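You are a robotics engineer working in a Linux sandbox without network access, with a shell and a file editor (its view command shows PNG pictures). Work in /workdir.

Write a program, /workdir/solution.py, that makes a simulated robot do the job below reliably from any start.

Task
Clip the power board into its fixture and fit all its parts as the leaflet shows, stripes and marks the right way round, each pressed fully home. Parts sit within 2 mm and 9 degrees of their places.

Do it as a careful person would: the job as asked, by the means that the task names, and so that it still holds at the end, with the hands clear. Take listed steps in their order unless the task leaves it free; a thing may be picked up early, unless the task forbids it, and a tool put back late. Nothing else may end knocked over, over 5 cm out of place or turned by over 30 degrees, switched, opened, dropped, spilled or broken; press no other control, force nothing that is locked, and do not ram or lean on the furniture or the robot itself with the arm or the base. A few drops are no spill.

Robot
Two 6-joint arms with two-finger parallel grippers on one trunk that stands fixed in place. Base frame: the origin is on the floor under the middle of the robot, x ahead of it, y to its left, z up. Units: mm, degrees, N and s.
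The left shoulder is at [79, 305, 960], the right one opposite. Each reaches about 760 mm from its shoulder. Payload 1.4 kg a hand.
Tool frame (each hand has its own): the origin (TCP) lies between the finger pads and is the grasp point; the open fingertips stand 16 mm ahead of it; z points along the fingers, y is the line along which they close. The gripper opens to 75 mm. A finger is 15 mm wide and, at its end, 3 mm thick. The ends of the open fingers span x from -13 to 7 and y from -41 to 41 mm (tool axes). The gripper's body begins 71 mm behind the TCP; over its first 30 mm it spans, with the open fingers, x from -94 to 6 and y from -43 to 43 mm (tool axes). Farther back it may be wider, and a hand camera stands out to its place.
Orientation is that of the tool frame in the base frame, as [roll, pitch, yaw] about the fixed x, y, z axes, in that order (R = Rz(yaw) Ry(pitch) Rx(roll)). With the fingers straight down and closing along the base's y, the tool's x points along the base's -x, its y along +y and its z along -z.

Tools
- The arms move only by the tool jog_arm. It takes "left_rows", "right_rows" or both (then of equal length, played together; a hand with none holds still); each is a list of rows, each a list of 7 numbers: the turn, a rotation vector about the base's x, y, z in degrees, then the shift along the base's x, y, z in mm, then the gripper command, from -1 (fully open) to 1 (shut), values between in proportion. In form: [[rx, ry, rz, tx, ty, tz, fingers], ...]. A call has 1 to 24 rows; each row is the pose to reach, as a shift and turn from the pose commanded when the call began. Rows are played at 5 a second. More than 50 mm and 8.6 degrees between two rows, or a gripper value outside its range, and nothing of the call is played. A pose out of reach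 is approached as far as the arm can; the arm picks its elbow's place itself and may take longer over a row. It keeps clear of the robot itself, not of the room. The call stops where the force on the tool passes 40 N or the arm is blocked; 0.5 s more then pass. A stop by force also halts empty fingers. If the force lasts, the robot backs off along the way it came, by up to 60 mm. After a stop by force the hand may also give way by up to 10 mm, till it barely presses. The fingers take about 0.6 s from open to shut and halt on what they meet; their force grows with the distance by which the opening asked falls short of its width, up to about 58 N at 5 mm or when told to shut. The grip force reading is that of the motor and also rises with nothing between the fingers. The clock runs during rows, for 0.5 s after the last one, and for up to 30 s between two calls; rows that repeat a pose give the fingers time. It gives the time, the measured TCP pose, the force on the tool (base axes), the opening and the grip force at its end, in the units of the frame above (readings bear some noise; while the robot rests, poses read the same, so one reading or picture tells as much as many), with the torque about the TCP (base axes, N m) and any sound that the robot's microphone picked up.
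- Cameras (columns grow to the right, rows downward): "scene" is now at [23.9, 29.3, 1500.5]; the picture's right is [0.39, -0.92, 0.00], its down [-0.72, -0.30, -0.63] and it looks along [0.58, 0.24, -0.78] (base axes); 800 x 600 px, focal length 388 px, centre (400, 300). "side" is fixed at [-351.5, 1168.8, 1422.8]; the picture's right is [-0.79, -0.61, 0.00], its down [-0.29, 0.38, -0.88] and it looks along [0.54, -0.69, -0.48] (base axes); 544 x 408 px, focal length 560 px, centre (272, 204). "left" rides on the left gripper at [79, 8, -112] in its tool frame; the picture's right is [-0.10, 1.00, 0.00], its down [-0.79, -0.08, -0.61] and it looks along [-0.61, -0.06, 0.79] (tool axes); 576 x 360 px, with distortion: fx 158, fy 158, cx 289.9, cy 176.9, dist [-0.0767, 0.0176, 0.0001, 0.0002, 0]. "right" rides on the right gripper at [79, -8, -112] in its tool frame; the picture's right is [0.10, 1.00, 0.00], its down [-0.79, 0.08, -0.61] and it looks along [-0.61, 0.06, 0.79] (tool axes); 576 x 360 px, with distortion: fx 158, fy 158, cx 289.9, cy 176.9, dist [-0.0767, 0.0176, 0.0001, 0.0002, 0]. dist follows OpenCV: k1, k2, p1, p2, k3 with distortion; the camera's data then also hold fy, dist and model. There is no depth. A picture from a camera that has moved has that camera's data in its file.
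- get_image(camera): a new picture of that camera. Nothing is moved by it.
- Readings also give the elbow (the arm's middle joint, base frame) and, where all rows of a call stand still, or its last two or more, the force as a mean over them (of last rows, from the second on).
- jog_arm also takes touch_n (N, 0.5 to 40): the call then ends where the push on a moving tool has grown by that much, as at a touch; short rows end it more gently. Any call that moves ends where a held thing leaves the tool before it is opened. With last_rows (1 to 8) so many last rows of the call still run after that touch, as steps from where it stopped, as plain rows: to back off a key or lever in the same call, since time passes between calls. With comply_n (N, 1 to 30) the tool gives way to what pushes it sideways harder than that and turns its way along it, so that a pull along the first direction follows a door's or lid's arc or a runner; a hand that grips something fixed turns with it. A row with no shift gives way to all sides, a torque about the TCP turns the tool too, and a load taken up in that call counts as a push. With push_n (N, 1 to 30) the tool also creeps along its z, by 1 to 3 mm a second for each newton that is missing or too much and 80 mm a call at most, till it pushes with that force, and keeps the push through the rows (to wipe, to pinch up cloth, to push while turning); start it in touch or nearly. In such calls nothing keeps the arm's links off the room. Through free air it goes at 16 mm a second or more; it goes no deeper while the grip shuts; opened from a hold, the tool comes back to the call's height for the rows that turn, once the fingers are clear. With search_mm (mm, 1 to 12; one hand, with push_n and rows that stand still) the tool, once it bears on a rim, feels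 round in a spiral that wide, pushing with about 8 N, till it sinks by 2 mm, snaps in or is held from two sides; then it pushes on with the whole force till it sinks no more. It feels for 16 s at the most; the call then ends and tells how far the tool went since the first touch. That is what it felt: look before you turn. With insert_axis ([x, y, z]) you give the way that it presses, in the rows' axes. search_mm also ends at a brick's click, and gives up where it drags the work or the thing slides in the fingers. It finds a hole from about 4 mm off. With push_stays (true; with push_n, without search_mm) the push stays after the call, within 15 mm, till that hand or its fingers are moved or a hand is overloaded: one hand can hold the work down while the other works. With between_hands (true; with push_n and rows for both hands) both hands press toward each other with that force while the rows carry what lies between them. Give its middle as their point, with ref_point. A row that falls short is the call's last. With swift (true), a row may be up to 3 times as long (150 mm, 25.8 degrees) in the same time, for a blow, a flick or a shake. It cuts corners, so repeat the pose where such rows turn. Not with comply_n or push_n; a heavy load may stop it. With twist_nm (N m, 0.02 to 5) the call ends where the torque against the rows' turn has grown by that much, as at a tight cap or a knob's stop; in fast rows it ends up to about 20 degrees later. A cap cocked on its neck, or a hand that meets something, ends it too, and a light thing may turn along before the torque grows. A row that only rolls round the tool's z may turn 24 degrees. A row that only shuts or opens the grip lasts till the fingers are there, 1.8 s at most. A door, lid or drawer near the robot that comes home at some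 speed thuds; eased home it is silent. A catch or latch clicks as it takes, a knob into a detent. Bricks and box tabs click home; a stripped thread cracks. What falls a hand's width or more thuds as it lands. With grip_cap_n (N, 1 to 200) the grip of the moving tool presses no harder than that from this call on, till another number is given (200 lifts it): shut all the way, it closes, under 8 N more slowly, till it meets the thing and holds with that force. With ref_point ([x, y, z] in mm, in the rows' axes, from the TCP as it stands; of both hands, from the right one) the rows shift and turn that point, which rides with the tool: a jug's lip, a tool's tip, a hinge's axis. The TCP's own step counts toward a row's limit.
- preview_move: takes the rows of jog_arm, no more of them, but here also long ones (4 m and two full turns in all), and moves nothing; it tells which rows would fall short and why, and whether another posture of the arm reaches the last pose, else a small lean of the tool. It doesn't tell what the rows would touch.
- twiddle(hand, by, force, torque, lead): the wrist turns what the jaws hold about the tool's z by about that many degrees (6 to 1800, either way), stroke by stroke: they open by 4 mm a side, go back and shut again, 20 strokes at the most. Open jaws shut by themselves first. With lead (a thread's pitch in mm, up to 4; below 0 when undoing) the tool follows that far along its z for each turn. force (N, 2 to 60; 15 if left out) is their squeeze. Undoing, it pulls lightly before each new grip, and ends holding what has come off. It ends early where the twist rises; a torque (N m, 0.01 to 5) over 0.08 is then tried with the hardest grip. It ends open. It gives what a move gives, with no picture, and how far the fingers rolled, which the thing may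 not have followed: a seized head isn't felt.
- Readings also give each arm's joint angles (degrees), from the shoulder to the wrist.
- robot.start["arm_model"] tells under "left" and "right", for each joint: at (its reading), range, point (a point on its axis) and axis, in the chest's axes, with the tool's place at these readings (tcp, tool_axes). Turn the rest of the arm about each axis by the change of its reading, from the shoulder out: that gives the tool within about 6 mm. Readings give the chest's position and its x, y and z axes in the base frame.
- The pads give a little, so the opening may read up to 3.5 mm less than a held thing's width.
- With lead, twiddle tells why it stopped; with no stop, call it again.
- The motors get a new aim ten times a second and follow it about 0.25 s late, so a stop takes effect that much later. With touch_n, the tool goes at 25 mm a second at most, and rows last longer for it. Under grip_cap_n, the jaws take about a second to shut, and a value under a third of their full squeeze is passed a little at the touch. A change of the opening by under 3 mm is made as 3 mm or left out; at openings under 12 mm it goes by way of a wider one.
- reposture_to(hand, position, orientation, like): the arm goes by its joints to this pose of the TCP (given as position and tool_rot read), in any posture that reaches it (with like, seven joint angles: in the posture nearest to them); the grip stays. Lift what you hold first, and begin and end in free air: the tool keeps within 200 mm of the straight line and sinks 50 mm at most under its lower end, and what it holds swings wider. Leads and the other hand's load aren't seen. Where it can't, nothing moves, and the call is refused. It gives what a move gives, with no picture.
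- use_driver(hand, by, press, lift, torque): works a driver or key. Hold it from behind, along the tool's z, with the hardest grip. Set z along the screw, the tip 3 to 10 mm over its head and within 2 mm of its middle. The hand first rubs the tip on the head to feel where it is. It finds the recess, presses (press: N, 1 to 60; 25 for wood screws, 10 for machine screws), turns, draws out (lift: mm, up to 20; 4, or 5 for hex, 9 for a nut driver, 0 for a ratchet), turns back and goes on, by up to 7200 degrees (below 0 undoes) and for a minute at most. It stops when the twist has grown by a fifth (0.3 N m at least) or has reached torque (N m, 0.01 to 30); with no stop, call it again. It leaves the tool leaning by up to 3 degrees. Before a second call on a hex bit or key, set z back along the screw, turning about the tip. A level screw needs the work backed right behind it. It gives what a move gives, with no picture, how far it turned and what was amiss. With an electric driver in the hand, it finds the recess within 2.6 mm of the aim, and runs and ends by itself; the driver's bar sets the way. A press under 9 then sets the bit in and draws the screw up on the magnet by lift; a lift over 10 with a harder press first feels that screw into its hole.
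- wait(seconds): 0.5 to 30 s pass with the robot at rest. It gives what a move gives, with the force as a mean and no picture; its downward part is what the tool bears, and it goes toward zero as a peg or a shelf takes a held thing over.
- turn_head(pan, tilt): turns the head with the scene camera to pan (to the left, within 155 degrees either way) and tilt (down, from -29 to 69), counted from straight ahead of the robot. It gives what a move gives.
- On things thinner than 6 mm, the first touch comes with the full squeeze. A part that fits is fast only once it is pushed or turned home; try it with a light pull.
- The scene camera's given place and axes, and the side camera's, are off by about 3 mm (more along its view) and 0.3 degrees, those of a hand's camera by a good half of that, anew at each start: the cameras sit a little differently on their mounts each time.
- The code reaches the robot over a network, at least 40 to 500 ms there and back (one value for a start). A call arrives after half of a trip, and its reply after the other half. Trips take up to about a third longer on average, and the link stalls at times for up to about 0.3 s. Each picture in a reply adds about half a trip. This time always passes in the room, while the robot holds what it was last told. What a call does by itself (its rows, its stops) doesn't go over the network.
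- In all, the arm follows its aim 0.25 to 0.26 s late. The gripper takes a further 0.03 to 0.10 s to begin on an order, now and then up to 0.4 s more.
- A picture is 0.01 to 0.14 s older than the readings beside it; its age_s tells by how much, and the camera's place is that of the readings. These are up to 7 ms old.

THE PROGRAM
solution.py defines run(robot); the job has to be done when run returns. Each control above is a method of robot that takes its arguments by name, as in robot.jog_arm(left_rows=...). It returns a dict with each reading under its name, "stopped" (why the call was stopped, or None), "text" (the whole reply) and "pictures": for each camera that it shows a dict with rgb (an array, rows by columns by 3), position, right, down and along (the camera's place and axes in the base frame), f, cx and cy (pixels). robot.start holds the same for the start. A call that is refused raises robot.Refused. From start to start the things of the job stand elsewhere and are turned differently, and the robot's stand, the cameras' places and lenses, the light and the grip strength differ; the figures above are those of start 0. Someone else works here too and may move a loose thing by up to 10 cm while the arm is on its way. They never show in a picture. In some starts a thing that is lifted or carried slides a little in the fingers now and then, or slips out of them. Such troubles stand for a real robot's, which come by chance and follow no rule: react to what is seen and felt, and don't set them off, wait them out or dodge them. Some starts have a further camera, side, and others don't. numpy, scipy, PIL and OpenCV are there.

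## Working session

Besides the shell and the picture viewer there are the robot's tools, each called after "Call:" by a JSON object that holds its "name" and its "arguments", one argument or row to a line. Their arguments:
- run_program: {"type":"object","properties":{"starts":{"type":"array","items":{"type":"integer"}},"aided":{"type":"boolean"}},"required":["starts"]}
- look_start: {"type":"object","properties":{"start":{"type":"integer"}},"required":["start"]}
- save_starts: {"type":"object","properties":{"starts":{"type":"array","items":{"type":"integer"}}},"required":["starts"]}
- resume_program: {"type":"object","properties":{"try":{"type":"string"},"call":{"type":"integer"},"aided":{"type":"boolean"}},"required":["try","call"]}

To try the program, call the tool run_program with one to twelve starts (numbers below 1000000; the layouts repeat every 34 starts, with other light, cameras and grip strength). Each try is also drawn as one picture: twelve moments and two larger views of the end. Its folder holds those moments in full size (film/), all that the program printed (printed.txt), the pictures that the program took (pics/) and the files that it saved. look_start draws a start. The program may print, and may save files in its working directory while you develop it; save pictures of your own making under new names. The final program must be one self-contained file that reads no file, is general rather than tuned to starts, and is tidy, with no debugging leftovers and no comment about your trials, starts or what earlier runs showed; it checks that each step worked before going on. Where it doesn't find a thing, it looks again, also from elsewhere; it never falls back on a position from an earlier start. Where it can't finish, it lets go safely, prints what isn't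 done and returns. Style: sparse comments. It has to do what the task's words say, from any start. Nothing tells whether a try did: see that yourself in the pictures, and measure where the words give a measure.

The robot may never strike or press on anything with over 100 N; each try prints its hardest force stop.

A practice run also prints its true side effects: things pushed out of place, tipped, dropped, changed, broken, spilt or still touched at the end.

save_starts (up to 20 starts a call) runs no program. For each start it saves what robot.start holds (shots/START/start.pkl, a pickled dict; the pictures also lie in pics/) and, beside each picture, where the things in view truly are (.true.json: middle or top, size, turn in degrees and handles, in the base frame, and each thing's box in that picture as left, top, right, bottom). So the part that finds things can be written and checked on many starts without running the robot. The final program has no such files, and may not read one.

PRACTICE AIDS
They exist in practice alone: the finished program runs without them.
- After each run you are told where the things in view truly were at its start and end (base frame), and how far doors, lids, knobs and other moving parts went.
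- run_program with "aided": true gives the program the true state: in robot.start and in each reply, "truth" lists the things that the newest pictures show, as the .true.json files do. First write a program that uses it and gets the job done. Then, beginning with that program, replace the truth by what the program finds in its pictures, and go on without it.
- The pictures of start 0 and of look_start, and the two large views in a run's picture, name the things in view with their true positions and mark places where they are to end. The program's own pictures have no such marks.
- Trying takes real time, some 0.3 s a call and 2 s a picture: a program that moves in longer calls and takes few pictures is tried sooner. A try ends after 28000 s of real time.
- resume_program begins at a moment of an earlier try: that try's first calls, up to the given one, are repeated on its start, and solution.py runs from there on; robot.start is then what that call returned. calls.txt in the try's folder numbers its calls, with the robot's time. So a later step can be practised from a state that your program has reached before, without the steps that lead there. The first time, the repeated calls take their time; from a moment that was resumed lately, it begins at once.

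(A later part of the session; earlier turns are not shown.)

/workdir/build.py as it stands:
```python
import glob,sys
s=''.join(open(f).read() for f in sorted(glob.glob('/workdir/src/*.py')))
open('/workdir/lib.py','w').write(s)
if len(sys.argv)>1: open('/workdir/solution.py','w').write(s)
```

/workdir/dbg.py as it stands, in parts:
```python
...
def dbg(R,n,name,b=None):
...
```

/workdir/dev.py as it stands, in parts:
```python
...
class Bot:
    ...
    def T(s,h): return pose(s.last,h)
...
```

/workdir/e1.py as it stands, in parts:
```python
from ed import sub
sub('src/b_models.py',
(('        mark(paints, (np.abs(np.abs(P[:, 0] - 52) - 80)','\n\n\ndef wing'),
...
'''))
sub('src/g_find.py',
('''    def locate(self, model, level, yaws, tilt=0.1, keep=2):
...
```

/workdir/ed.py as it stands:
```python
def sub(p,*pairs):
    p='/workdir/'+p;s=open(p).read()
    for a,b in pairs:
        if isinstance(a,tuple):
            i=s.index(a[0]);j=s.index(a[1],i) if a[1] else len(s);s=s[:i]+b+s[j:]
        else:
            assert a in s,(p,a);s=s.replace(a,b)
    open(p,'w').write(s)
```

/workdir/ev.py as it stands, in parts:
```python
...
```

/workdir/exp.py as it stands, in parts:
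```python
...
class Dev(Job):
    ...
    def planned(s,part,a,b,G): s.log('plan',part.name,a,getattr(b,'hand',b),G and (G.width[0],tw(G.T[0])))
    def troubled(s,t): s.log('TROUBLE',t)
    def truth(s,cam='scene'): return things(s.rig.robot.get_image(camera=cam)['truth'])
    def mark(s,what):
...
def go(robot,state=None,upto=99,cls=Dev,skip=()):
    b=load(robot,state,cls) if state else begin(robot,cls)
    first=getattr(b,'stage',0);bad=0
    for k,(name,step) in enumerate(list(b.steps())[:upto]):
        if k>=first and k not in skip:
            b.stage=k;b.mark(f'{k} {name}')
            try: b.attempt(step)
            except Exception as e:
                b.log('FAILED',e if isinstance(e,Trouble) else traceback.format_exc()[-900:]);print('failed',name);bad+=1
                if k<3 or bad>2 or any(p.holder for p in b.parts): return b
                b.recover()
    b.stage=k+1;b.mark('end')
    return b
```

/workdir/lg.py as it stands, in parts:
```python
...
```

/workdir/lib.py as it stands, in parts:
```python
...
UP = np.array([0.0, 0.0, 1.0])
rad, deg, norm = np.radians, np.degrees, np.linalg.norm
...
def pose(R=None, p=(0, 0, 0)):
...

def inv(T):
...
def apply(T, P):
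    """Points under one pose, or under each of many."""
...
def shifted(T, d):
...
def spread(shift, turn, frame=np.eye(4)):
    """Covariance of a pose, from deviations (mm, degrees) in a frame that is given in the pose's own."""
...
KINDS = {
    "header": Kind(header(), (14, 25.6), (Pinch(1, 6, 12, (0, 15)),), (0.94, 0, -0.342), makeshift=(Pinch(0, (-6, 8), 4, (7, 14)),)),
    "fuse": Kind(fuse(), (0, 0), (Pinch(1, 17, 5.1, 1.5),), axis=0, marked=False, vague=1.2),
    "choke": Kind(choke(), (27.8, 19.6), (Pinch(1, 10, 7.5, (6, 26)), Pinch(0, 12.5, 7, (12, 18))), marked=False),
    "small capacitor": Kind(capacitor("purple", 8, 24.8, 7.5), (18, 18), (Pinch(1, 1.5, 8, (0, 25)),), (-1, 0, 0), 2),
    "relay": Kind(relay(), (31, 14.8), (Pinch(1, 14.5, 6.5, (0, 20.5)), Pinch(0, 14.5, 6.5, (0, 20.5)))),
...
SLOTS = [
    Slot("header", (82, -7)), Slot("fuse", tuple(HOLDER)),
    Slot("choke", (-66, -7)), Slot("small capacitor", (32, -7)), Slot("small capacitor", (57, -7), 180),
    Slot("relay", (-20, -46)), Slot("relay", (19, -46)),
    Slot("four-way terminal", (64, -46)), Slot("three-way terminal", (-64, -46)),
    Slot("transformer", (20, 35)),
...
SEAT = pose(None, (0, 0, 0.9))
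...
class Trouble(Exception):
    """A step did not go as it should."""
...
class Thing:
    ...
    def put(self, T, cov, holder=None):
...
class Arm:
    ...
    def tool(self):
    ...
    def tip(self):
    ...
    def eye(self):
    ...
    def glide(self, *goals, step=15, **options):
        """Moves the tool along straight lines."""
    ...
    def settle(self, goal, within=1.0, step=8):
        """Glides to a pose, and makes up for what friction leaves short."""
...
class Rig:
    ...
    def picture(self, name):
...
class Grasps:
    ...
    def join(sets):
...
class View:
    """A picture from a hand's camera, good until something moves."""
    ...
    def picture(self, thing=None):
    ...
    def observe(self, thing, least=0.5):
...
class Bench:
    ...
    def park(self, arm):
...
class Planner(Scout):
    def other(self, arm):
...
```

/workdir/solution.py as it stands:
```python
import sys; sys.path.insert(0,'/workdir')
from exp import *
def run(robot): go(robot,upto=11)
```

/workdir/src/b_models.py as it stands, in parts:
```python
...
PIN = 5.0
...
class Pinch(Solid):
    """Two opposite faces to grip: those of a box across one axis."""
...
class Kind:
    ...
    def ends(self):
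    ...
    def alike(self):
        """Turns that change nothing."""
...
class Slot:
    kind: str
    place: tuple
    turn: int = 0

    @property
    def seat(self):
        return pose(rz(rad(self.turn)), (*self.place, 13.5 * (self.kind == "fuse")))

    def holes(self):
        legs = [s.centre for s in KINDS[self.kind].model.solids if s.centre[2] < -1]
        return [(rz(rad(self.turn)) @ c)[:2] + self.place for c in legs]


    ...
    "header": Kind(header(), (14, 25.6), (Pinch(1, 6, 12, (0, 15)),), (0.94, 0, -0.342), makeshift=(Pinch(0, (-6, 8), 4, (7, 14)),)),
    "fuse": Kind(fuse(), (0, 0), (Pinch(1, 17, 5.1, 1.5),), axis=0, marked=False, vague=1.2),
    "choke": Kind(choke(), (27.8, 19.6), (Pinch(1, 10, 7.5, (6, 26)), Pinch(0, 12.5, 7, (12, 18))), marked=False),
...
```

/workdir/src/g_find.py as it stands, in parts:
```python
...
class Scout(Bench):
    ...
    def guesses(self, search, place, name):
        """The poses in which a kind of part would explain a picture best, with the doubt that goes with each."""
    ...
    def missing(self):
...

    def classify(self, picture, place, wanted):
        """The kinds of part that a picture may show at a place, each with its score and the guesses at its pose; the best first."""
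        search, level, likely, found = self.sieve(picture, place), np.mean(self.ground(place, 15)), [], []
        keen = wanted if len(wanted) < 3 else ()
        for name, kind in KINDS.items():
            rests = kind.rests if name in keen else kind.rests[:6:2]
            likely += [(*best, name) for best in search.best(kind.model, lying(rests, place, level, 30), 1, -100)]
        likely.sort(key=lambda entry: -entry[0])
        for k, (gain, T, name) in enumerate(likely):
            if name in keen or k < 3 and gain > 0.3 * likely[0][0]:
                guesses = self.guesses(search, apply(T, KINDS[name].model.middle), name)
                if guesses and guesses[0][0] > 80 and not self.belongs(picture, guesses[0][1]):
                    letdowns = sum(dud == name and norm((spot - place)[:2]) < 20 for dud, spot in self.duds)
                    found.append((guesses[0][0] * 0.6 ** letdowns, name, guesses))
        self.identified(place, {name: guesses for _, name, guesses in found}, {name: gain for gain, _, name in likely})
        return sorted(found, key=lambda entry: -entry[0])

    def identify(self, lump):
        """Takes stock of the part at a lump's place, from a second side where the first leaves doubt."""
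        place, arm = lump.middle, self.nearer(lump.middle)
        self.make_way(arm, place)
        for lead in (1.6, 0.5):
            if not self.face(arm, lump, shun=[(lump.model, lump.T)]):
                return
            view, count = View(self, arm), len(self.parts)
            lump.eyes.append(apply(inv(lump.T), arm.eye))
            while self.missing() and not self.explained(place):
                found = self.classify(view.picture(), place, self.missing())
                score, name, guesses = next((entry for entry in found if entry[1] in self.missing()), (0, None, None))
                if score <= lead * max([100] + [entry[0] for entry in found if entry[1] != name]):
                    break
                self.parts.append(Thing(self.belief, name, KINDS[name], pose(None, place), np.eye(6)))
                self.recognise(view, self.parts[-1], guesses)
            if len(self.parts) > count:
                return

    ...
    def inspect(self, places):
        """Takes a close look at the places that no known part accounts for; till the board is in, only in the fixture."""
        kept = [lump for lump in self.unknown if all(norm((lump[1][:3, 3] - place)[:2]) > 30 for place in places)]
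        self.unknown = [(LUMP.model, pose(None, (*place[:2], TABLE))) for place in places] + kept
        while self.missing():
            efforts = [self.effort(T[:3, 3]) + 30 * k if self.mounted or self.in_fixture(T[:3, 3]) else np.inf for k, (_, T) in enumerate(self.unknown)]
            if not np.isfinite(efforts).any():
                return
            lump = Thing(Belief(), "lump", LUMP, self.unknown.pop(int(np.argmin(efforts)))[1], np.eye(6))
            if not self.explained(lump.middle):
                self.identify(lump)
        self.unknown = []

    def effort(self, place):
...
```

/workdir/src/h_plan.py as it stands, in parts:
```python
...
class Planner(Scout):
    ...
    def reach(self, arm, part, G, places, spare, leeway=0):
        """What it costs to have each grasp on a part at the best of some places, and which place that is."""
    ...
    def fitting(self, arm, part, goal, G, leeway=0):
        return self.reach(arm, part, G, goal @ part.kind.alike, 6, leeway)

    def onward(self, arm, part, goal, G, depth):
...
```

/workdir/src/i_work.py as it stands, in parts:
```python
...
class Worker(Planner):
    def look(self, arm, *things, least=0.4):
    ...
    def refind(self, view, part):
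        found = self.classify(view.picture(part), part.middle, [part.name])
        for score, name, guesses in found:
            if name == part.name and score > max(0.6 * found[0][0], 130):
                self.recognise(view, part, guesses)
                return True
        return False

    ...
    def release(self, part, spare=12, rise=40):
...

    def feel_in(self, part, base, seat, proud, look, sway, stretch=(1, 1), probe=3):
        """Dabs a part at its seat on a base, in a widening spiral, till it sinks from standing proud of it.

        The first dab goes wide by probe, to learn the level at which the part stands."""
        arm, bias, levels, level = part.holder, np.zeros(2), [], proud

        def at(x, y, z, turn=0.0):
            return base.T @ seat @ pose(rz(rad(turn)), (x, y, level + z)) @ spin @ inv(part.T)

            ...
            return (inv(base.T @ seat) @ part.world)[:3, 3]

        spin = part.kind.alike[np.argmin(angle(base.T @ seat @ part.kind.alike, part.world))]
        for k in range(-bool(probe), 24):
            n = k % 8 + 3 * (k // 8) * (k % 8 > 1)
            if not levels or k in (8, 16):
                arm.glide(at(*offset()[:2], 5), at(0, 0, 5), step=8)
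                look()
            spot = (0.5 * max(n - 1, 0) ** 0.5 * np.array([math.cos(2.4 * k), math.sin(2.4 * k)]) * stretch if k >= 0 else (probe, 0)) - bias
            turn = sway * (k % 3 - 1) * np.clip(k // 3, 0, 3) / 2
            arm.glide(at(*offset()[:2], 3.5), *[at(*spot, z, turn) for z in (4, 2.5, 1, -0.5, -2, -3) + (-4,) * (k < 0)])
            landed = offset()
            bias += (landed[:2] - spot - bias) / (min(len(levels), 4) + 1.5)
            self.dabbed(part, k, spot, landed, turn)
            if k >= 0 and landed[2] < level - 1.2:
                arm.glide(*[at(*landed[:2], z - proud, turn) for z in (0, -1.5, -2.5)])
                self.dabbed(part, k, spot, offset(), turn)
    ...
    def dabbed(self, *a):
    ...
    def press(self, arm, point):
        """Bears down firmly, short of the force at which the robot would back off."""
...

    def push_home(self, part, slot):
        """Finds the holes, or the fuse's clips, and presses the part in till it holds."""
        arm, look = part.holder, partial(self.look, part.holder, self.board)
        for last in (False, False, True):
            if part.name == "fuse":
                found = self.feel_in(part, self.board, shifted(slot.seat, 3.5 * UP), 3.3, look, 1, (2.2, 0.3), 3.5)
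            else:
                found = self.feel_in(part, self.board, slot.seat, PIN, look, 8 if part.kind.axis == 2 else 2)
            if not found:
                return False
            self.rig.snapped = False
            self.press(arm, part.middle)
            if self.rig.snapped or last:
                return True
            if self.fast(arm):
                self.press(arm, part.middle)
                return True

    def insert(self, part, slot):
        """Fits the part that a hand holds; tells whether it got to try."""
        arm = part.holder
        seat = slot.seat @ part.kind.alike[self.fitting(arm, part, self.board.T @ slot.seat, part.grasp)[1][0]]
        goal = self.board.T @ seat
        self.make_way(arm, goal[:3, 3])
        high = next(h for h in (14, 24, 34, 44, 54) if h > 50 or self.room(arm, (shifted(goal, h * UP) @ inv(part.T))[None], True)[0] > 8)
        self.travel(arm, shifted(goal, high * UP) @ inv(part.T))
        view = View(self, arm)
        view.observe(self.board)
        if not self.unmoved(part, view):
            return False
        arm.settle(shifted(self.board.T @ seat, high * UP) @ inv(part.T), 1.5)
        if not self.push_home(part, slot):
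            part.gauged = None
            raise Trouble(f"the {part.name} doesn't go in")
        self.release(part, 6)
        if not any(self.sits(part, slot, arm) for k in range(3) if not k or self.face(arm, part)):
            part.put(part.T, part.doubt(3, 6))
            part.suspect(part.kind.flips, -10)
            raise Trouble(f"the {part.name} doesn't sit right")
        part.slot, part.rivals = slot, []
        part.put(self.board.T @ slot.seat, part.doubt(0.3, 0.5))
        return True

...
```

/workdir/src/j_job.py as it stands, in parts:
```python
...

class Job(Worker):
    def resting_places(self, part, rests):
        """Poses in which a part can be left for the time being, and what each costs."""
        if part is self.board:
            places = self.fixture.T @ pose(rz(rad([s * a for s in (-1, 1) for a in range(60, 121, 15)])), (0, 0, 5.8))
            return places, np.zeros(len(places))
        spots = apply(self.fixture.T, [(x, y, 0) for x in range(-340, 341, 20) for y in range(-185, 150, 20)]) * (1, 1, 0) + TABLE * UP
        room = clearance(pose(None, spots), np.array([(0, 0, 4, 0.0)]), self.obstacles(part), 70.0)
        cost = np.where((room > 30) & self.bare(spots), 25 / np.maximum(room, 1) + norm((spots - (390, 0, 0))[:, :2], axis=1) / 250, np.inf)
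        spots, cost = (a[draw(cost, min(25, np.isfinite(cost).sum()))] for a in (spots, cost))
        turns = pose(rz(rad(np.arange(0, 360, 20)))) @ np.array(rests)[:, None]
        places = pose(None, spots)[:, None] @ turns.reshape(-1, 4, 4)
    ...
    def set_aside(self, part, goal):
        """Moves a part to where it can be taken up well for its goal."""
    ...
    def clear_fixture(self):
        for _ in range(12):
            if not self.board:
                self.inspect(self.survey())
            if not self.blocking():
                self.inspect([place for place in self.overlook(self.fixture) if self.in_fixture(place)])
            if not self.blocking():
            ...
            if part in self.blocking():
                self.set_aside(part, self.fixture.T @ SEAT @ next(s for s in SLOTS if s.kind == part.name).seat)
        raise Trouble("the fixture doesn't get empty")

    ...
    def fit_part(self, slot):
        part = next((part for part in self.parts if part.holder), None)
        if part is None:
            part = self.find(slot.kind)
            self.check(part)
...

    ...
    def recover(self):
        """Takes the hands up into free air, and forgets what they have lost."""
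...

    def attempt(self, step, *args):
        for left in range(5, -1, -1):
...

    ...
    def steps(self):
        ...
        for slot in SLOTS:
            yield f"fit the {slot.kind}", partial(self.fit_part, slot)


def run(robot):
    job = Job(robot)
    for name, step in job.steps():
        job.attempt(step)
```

View /workdir/v/a.png

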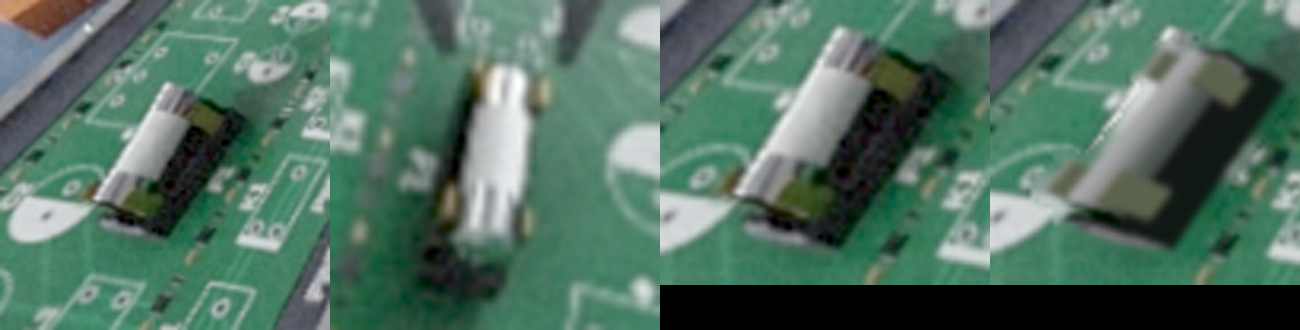

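```bash
cd /workdir && python - <<'EOF'
import re
for a,b in ((1538,1608),(1637,1715)):
    L=[]
    for l in open('runs/039_start2/log.txt'):
        if ' dab ' in l and a<int(l.split()[0])<=b: L.append([float(x) for x in re.findall(r'\[(.*?)\]',l)[1].split()])
    print(' '.join(f'{x:.1f},{y:.0f}:{z:.1f}' for x,y,z in sorted(L)))
EOF
python lg.py 039_start2 1490 1560 'board 0|weigh|furn|dab' | grep ' l fuse\|154' | cut -c1-80 | tail -9; cat ev.log
```

```text
-3.1,1:1.0 -2.5,0:1.8 -2.2,0:1.3 -2.1,0:0.7 -1.0,-0:0.7 -0.9,-0:0.2 -0.7,-0:0.9 -0.4,-1:0.0 -0.4,-0:0.1 -0.3,-1:-0.9 -0.3,-1:-0.9 -0.3,-1:-0.1 -0.2,0:0.8 -0.0,-0:-0.2 0.2,0:1.2 0.4,0:0.4 0.6,-0:0.8 0.7,-0:-0.7 0.8,-0:-0.7 0.8,-0:0.4 0.9,-0:-0.1 0.9,0:0.3 1.3,-0:0.0 1.4,-0:-0.8 2.4,0:-0.0 2.6,-0:-0.5
-1.6,0:0.8 -1.6,0:1.6 -1.4,0:0.2 -0.7,0:-0.5 -0.6,0:-0.9 -0.5,-0:0.3 -0.3,-0:0.7 -0.2,1:-0.6 -0.1,1:-1.0 0.0,-0:0.6 -0.0,1:1.0 0.1,0:-0.8 0.2,0:-0.9 0.3,0:-0.8 0.6,-0:-0.7 0.6,0:0.2 0.6,1:1.6 0.7,-1:0.5 0.8,-0:1.7 0.8,-0:1.1 0.8,0:-2.6 1.0,0:1.2 1.1,0:0.8 1.2,-0:0.6 1.2,0:-3.4 1.5,-1:-0.1 1.5,-0:0.1 2.1,-0:0.3 2.2,0:1.1 2.6,-1:0.1
1500 see 273 l fuse .74 76 .91 [0 0 1 9 -1 -1] |T 0 -1 2 y-1 t-78 
1518 see 279 l fuse .6 127 .92 [1 1 -1 -14 -1 -2] |T 0 1 0 y1 t57 
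1531 see 284 l fuse .61 71 .77 [-1 -1 1 1 1 0] |T -1 3 2 y-2 t-87 
1538 see 290 l fuse .79 111 .89 [0 0 0 4 2 1] |T -1 2 2 y0 t-70 
1549 see 294 r fuse .58 14 .82 |T 0 2 -1 y1 t-30 
1549 see 295 r fuse .7 7 .77 |T 0 2 -1 y1 t-30 
1549 shift 2.91 
```

```bash
cd /workdir && cat > /tmp/e.py <<'EOF'
import sys; sys.path.insert(0,'/workdir')
from ed import sub
sub('src/b_models.py',('(Pinch(1, 17, 5.1, 1.5),), axis=0','(Pinch(1, 12, 5.1, 1.5), Pinch(0, 19, 4.4, 4.4)), axis=0'),
('''    def holes(self):''','''    @property
    def entry(self):
        """Where the hand lets go: the fuse is laid on its clips."""
        return shifted(self.seat, 6 * UP * (self.kind == "fuse"))

    def holes(self):'''))
sub('src/h_plan.py',('''        return self.reach(arm, part, G, goal @ part.kind.alike, 6, leeway)
''','''        if part.name == "fuse":
            G = replace(G, cost=np.where(G.width > 20, G.cost, np.inf))
        cost, where = self.reach(arm, part, G, goal @ part.kind.alike, 6, leeway)
        return np.where(np.isfinite(G.cost), cost, np.inf), where
'''))
sub('src/i_work.py',
('sway, stretch=(1, 1), probe=3','sway, probe=3'),(' * stretch if k',' if k'),
(('    def push_home','            self.rig.snapped = False'),'''    def lay_on(self, part, entry):
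        """Sets the fuse down on its clips, again and again till it is midway between the holder's ends."""
        arm, bias = part.holder, np.zeros(2)
        for k in range(14):
            if k % 5 == 0:
                arm.settle(self.board.T @ shifted(entry, 7 * UP) @ inv(part.T))
                self.look(arm, self.board)
            arm.glide(*[self.board.T @ shifted(entry, (*-bias, z)) @ inv(part.T) for z in (5, 5, 3.5, 2, 0.5, -1, -2)])
            landed = (inv(self.board.T) @ part.world - entry)[:3, 3]
            bias += landed[:2] / (min(k, 3) + 1.3)
            self.dabbed(part, k, -bias, landed, 0)
            if (np.abs(landed[:2]) < np.array([0.3, 1]) + 0.04 * k).all():
                return True
        arm.glide(shifted(arm.tool, 35 * UP), step=10)
        return False

    def snap_in(self, arm, part, slot, R):
        """Presses the fuse through its clips with the fingertips, if it lies right on them."""
        view, entry = View(self, arm), self.board.T @ slot.entry
        view.observe(self.board)
        part.put(entry, spread((2, 1, 2), 3))
        seen, off = view.observe(part, 0.4), (inv(entry) @ part.T)[:3, 3]
        self.dabbed(part, 99, off, off, seen)
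        if seen and (np.abs(off) > (1.2, 2.5, 9)).any():
            return False
        point = apply(self.board.T, slot.entry[:3, 3]) - 3 * UP
        touch = pose(R, point - R @ (0.75, 0, 21))
        arm.opening = 10
        arm.settle(shifted(touch, 9 * UP), 0.8)
        arm.glide(*[shifted(touch, z * UP) for z in (7, 5, 3, 1, -1)])
        self.press(arm, point)
        arm.glide(shifted(arm.tool, 15 * UP), step=10)
        arm.opening = 44
        arm.glide(shifted(arm.tool, 25 * UP), step=10)
        return True

    def push_home(self, part, slot):
        """Finds the holes, and presses the part in till it holds."""
        arm = part.holder
        for last in (False, False, True):
            if not self.feel_in(part, self.board, slot.seat, PIN, partial(self.look, arm, self.board), 8 if part.kind.axis == 2 else 2):
                return False
'''),
('seat = slot.seat @ part.kind.alike[self.fitting(arm, part, self.board.T @ slot.seat,','seat = slot.entry @ part.kind.alike[self.fitting(arm, part, self.board.T @ slot.entry,'),
('        if not self.push_home(part, slot):','        if not (self.lay_on(part, seat) if part.name == "fuse" else self.push_home(part, slot)):'),
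('''        self.release(part, 6)
        if not any(''','''        R = arm.tool[:3, :3]
        self.release(part, 6)
        if part.name == "fuse" and not self.snap_in(arm, part, slot, R) or not any('''))
sub('src/j_job.py',('== part.name).seat)','== part.name).entry)'),('self.board.T @ slot.seat','self.board.T @ slot.entry'))
EOF
python /tmp/e.py && python build.py
python lg.py 039_start2 937 1378 'see|weigh|furn|dab' | cut -c1-130 | tail -42; sleep 200; cat ev.log; pgrep -f ev.py
```

```text
1004 plan header .25 inf None 
1010 !! ['stopped in row 19 (left hand): the held thing left the tool; the commanded pose is now the measured one'] 
1015 TROUBLE the left hand lost its hold 
1033 ident 186 [367.4 210.6] 
1042 ident 187 [367.4 210.6] 
1047 ident 188 [438.6 2.1] 
1054 ident 189 [438.6 2.1] 
1064 ident 190 [489.8 179.4] 
1071 ident 191 [489.8 179.4] 
1076 ident 192 [485.2 220.3] 
1084 ident 193 [485.2 220.3] 
1092 ident 194 [375.4 -50 ] 
1098 ident 195 [375.4 -50 ] fuse 105 m0.89 p0.85 | 
1104 ident 196 [494.9 -42.5] 
1111 ident 197 [494.9 -42.5] 
1117 !! ['left hand out of reach,approached as far as the arm can: row 7 (row 7: the arm would meet the other arm; short by 5.0 mm
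1126 ident 199 [464.6 40.1] 
1131 ident 200 [464.6 40.1] 
1136 ident 201 [398.7 3.8] header 292 m0.86 p0.98 | 
1145 plan header 5.8 left ((24),([18.4,0 ,3.5,112.4,0 ,-140.6])) 
1169 TROUBLE the right hand doesn't get to where it should 
1183 plan header inf None None 
1207 seize right True 22.9 24 [0 .2 0 .2 0 -.1] 
1227 plan header 3.89 left ((24),([12.7,0 ,-1.5,0 ,-86.6,0 ])) 
1247 seize left True 22.7 24 [0 -.1 0 0 0 0 ] 
1263 gauged [11.8 -.1 -1.5 -.4 -87.7 -.2] moved [0.1 .1 .4 .1 1.3 .4] 
1263 plan header inf 2.34 None 
1275 shift .27 
1287 seize right True 22.7 24 [0 1.1 0 .1 0 .1] 
1296 gauged [1.1 -.1 26.4 179.6 .8 -4.1] moved [0.1 .2 -.1 .3 .5 -.5] 
1296 plan header .19 inf None 
1306 shift .24 
1326 press 36 [0.1 -2 35.2] [80.5 -9.3 -6.1] 
1328 press 0 [-1.5 -1.7 .9] [81.5 -8.1 -.7] 
1330 pull 5.39 [([1.5,0.4,0.4])] 
1350 press 36 [0.4 -1.3 33.5] [80 -10 -5.7] 
1353 press 0 [-.6 -1 2.6] [80.9 -8 -.3] 
1354 pull 5.23 [([1 ,-.1,0 ])] 
1373 press 36 [-.7 -.4 34.2] [81.5 -9.9 -6.4] 
1376 press 0 [0.6 1.3 1.5] [81.4 -8.1 -.7] 
1378 sits True [0.6 0 -1.7 .3 -2.9 -.1] (186,160) 
1378 == 9 fit the fuse call 538 cpu 532 MB 249 
4565
4578
4579
```

```bash
cd /workdir && python lg.py 039_start2 1300 1378 'see|weigh|furn|press|sits|plan' | cut -c1-130 | tail -6;  python lg.py 039_start2 1830 1900 'see|weigh|furn' | cut -c1-130 | tail -9; python lg.py 039_start2 1145 1170 'weigh|furn|board' | cut -c1-100; grep -n 'pull 5.39' runs/039_start2/log.txt; awk '$3>1295 && $3<1298' runs/039_start2/calls.txt | head -3; sed -n 490,491p runs/039_start2/calls.txt | cut -c1-100
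```

```text
1313 dab 0 [0.8 1.7] [-.2 .8 -.5] .0  z: 4.7 1.5
1330 pull 5.39 [([1.5,0.4,0.4])] 
1338 dab 1 [0.5 0 ] [-.5 .2 -.3] .0  z: 4.9 4.6 2.6
1354 pull 5.23 [([1 ,-.1,0 ])] 
1361 dab 0 [1.1 .4] [0.3 -.3 -1 ] .0  z: 4.6 .9
1378 == 9 fit the fuse call 538 cpu 532 MB 249 
1854 dab 1 [-.7 .1] [0.4 .9 .2] .0  z: 5.5 5.2 2.9
1866 press 36 [-.7 -1.6 36.2] [-67.7 -9.1 -2.6] 
1869 press 0 [1 -1.3 4.1] [-66.4 -5.9 .3] 
1870 pull 4.75 [([-1.2,0.2,-1 ])] 
1881 dab 2 [0.8 1.7] [-.2 .2 -1 ] .0  z: 5.1 4.9 4.8 .2
1890 press 34 [1.5 -1.6 35.4] [-67.4 -9.6 -3.3] 
1893 press 0 [0.1 -1.8 4.3] [-66.4 -7 -.5] 
1896 sits True [-.3 .1 -.5 1 .1 .4] (148,148) 
1896 == end call 797 cpu 565 MB 249 
1145 see 202 l header .92 431 .91 [0 0 0 -2 0 -3] |T 0 0 0 y-132 t-1 
1145 plan header 5.8 left ((24),([18.4,0 ,3.5,112.4,0 ,-140.6])) 
1165 see 203 r header .91 265 .98 [0 0 -1 0 0 0] |T -1 0 0 y-138 t-1 
1169 TROUBLE the right hand doesn't get to where it should 
330:1330   pull 5.39 [array([1.5, 0.4, 0.4])]
490 1287.2 s jog_arm
491 1289.4 s jog_arm
```

```bash
cd /workdir && cat > /tmp/e.py <<'EOF'
import sys; sys.path.insert(0,'/workdir')
from ed import sub
sub('src/i_work.py',('for last in (False, False, True):','for last in (part.name in ("header", "choke"), True):'))
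sub('src/g_find.py',('self.effort(T[:3, 3]) + 30 * k if','self.effort(T[:3, 3]) + 400 * k / len(self.missing()) if'))
sub('src/j_job.py',
(('    def attempt','    def troubled'),'''    def let_go(self):
        """Puts down whatever a hand holds."""
        for load in filter(None, map(self.held, self.arms.values())):
            self.set_aside(load, self.goal(load))

    def goal(self, part):
        slots = [slot.entry for slot in SLOTS if slot.kind == part.name and all(other.slot is not slot for other in self.parts)]
        return self.fixture.T @ SEAT @ (slots + [np.eye(4)])[0]

    def attempt(self, step, tries=7):
        """Does a step, and again after a mishap; gives what kept it from being done, if anything."""
        for k in range(tries):
            try:
                if self.mishap:
                    self.recover()
                if k % 3 == 2:
                    self.let_go()
                step()
                self.mishap = None
                break
            except (Trouble, self.rig.robot.Refused) as trouble:
                self.mishap = trouble
                self.troubled(trouble)
        return self.mishap

    def stand_clear(self):
        self.let_go()
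        for arm in sorted(self.arms.values(), key=lambda arm: -arm.tip[2]):
            self.park(arm)

'''),
('class Job(Worker):\n','class Job(Worker):\n    mishap = None\n\n'),
('''        part = next((part for part in self.parts if part.holder), None)
        if part is None:
''','''        part = next((part for part in self.parts if part.holder and part.name == slot.kind), None)
        if part is None:
            self.let_go()
'''),
(('''partial(self.fit_part, slot)
''',None),'''partial(self.fit_part, slot)
        yield "take the hands clear", self.stand_clear


def run(robot):
    job = Job(robot)
    steps = list(job.steps())
    for k, (name, step) in enumerate(steps):
        if mishap := job.attempt(step):
            print(f"Not done: {name} ({mishap}).")
            if not job.mounted or min(job.clips.values()) < 60 and name != "shut a clip":
                print("Not begun:", ", ".join(later for later, _ in steps[k + 1:-1]))
                job.attempt(job.stand_clear)
                return
'''))
sub('exp.py',("            try: b.attempt(step)\n","            try:\n                if m:=b.attempt(step): raise m\n"),
("if k<3 or bad>2 or any(p.holder for p in b.parts): return b\n                b.recover()","b.mishap=Trouble('x')\n                if k<3 or bad>2: return b"),
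("b.stage=k;b.mark(","b.stage=k;b.mishap=b.mishap and Trouble('x');b.mark("))
EOF
python /tmp/e.py && python build.py; while pgrep -f 'ev.py 038' >/dev/null; do sleep 5; done; python evs.py | cut -c1-100 | grep -v ' pose \|FALSE' | cut -d'|' -f1; python evs.py | grep FALSE | cut -d' ' -f5,6 | tr '\n' ';'
```

```text
Still running in the background as job /tmp/bash_jobs.1000/94d556e47a20 (pid 4712).
```

```bash
cat /tmp/bash_jobs.1000/94d556e47a20/stdout; cat /tmp/bash_jobs.1000/94d556e47a20/stderr | tail -3
```

```text
364 cpu 5.414694552728021
15 45 KIND three-wa 0.5  regulat 279 155 .88 .84 
18 41 KIND small ca 0.18  header 227 -14 .65 .95 
2 20 KIND regulato 0.28  fuse 111 75 .97 .62 
2 30 KIND large ca None  (146, 427)
2 38 KIND small ca None  (-4, -2)
2 39 KIND small ca 0.31  header 377 -26 .67 .94 
2 42 KIND transfor 0.18  fuse 186 56 .74 .38 
23 27 KIND three-wa 0.43  fuse 316 173 .93 .90 
23 34 KIND small ca 0.53  large c 2004 140 .47 .87 
23 35 KIND small ca 0.52  large c 750 59 .56 .84 
23 36 KIND fuse 0.43  large c 925 24 .46 .78 
24 47 KIND large ca None  (-7, 137)
26 34 KIND small ca 0.3  fuse 256 61 .72 .93 
26 35 KIND small ca 0.31  fuse 272 67 .73 .93 
26 37 POSE relay 0.49  relay 1202 93 .80 .96 
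26 47 KIND header 0.37  regulat 200 30 .63 .74 
3 17 KIND small ca None  (160, 198)
3 24 KIND regulato None  (328, 328)
3 25 KIND regulato 0.17  fuse 355 42 .78 .85 
3 41 KIND large ca 0.43  fuse 263 96 .89 .88 
4 23 POSE fuse 0.29  fuse 284 166 .87 .88 
4 39 KIND large ca 0.25  header 191 76 .66 .80 
9 30 KIND three-wa 0.43  choke 1426 472 .82 .79 
large ca 40 [[0.24, 0.37, 0.5], [29.58, 93.7, 176.11], [0.46, 0.59, 0.75], [0.61, 0.76, 0.88]]
choke 22 [[0.27, 0.33, 0.46], [23.09, 121.06, 268.68], [0.57, 0.65, 0.78], [0.53, 0.59, 0.79]]
transfor 39 [[0.16, 0.42, 0.66], [361.27, 427.12, 870.9], [0.67, 0.8, 0.86], [0.78, 0.85, 0.95]]
header 21 [[0.47, 0.55, 0.86], [213.49, 344.07, 430.25], [0.86, 0.91, 0.94], [0.72, 0.87, 0.93]]
fuse 18 [[0.16, 0.32, 0.48], [33.91, 112.18, 204.84], [0.68, 0.72, 0.84], [0.54, 0.7, 0.9]]
four-way 31 [[0.6, 0.74, 0.88], [277.31, 339.93, 478.47], [0.82, 0.87, 0.89], [0.9, 0.95, 0.98]]
small ca 36 [[0.12, 0.24, 0.44], [11.16, 39.46, 97.71], [0.57, 0.61, 0.72], [0.48, 0.58, 0.8]]
relay 41 [[0.2, 0.36, 0.53], [92.63, 129.86, 241.06], [0.71, 0.81, 0.87], [0.54, 0.67, 0.8]]
three-wa 19 [[0.26, 0.39, 0.6], [79.99, 123.8, 214.58], [0.74, 0.82, 0.87], [0.6, 0.66, 0.9]]
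regulato 18 [[0.19, 0.38, 0.59], [-4.84, 458.18, 1306.98], [0.67, 0.78, 0.88], [0.35, 0.7, 0.77]]
0.71 ;0.57 ;0.41 ;0.51 ;0.59 ;0.43 ;0.17 ;0.31 ;0.3 ;0.68 ;0.48 ;0.33 ;0.64 ;0.37 ;0.22 ;0.46 ;0.35 ;0.36 ;0.64 ;0.62 ;0.55 ;0.29 ;0.48 ;0.61 ;0.26 ;0.57 ;0.11 ;0.25 ;0.93 ;0.76 ;0.55 ;0.59 ;0.31 ;0.41 ;0.63 ;0.56 ;
```

```bash
cd /workdir && cat > /tmp/e.py <<'EOF'
import sys; sys.path.insert(0,'/workdir')
from ed import sub
sub('src/g_find.py',
('def classify(self, picture, place, wanted):','def classify(self, picture, place, wanted, least=0.075):'),
('''                if guesses and guesses[0][0] > 80 and not''','''                size = ConvexHull(KINDS[name].model.hull).area * (picture.lens.f / norm(T[:3, 3] - picture.camera[:3, 3])) ** 1.5
                if guesses and guesses[0][0] > least * size and not'''),
('for lead in (1.6, 0.5):','for lead, least in ((1.6, 0.13), (0.5, 0.075)):'),
('place, self.missing())','place, self.missing(), least)'),('max([100] + [entry','max([0] + [entry'))
sub('src/i_work.py',('score > max(0.6 * found[0][0], 130)','score > 0.6 * found[0][0]'))
EOF
python /tmp/e.py && python build.py && python -c "import lib" && sed -i 's/go(robot,upto=11)/go(robot)/' solution.py
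```

```text
(no output)
```

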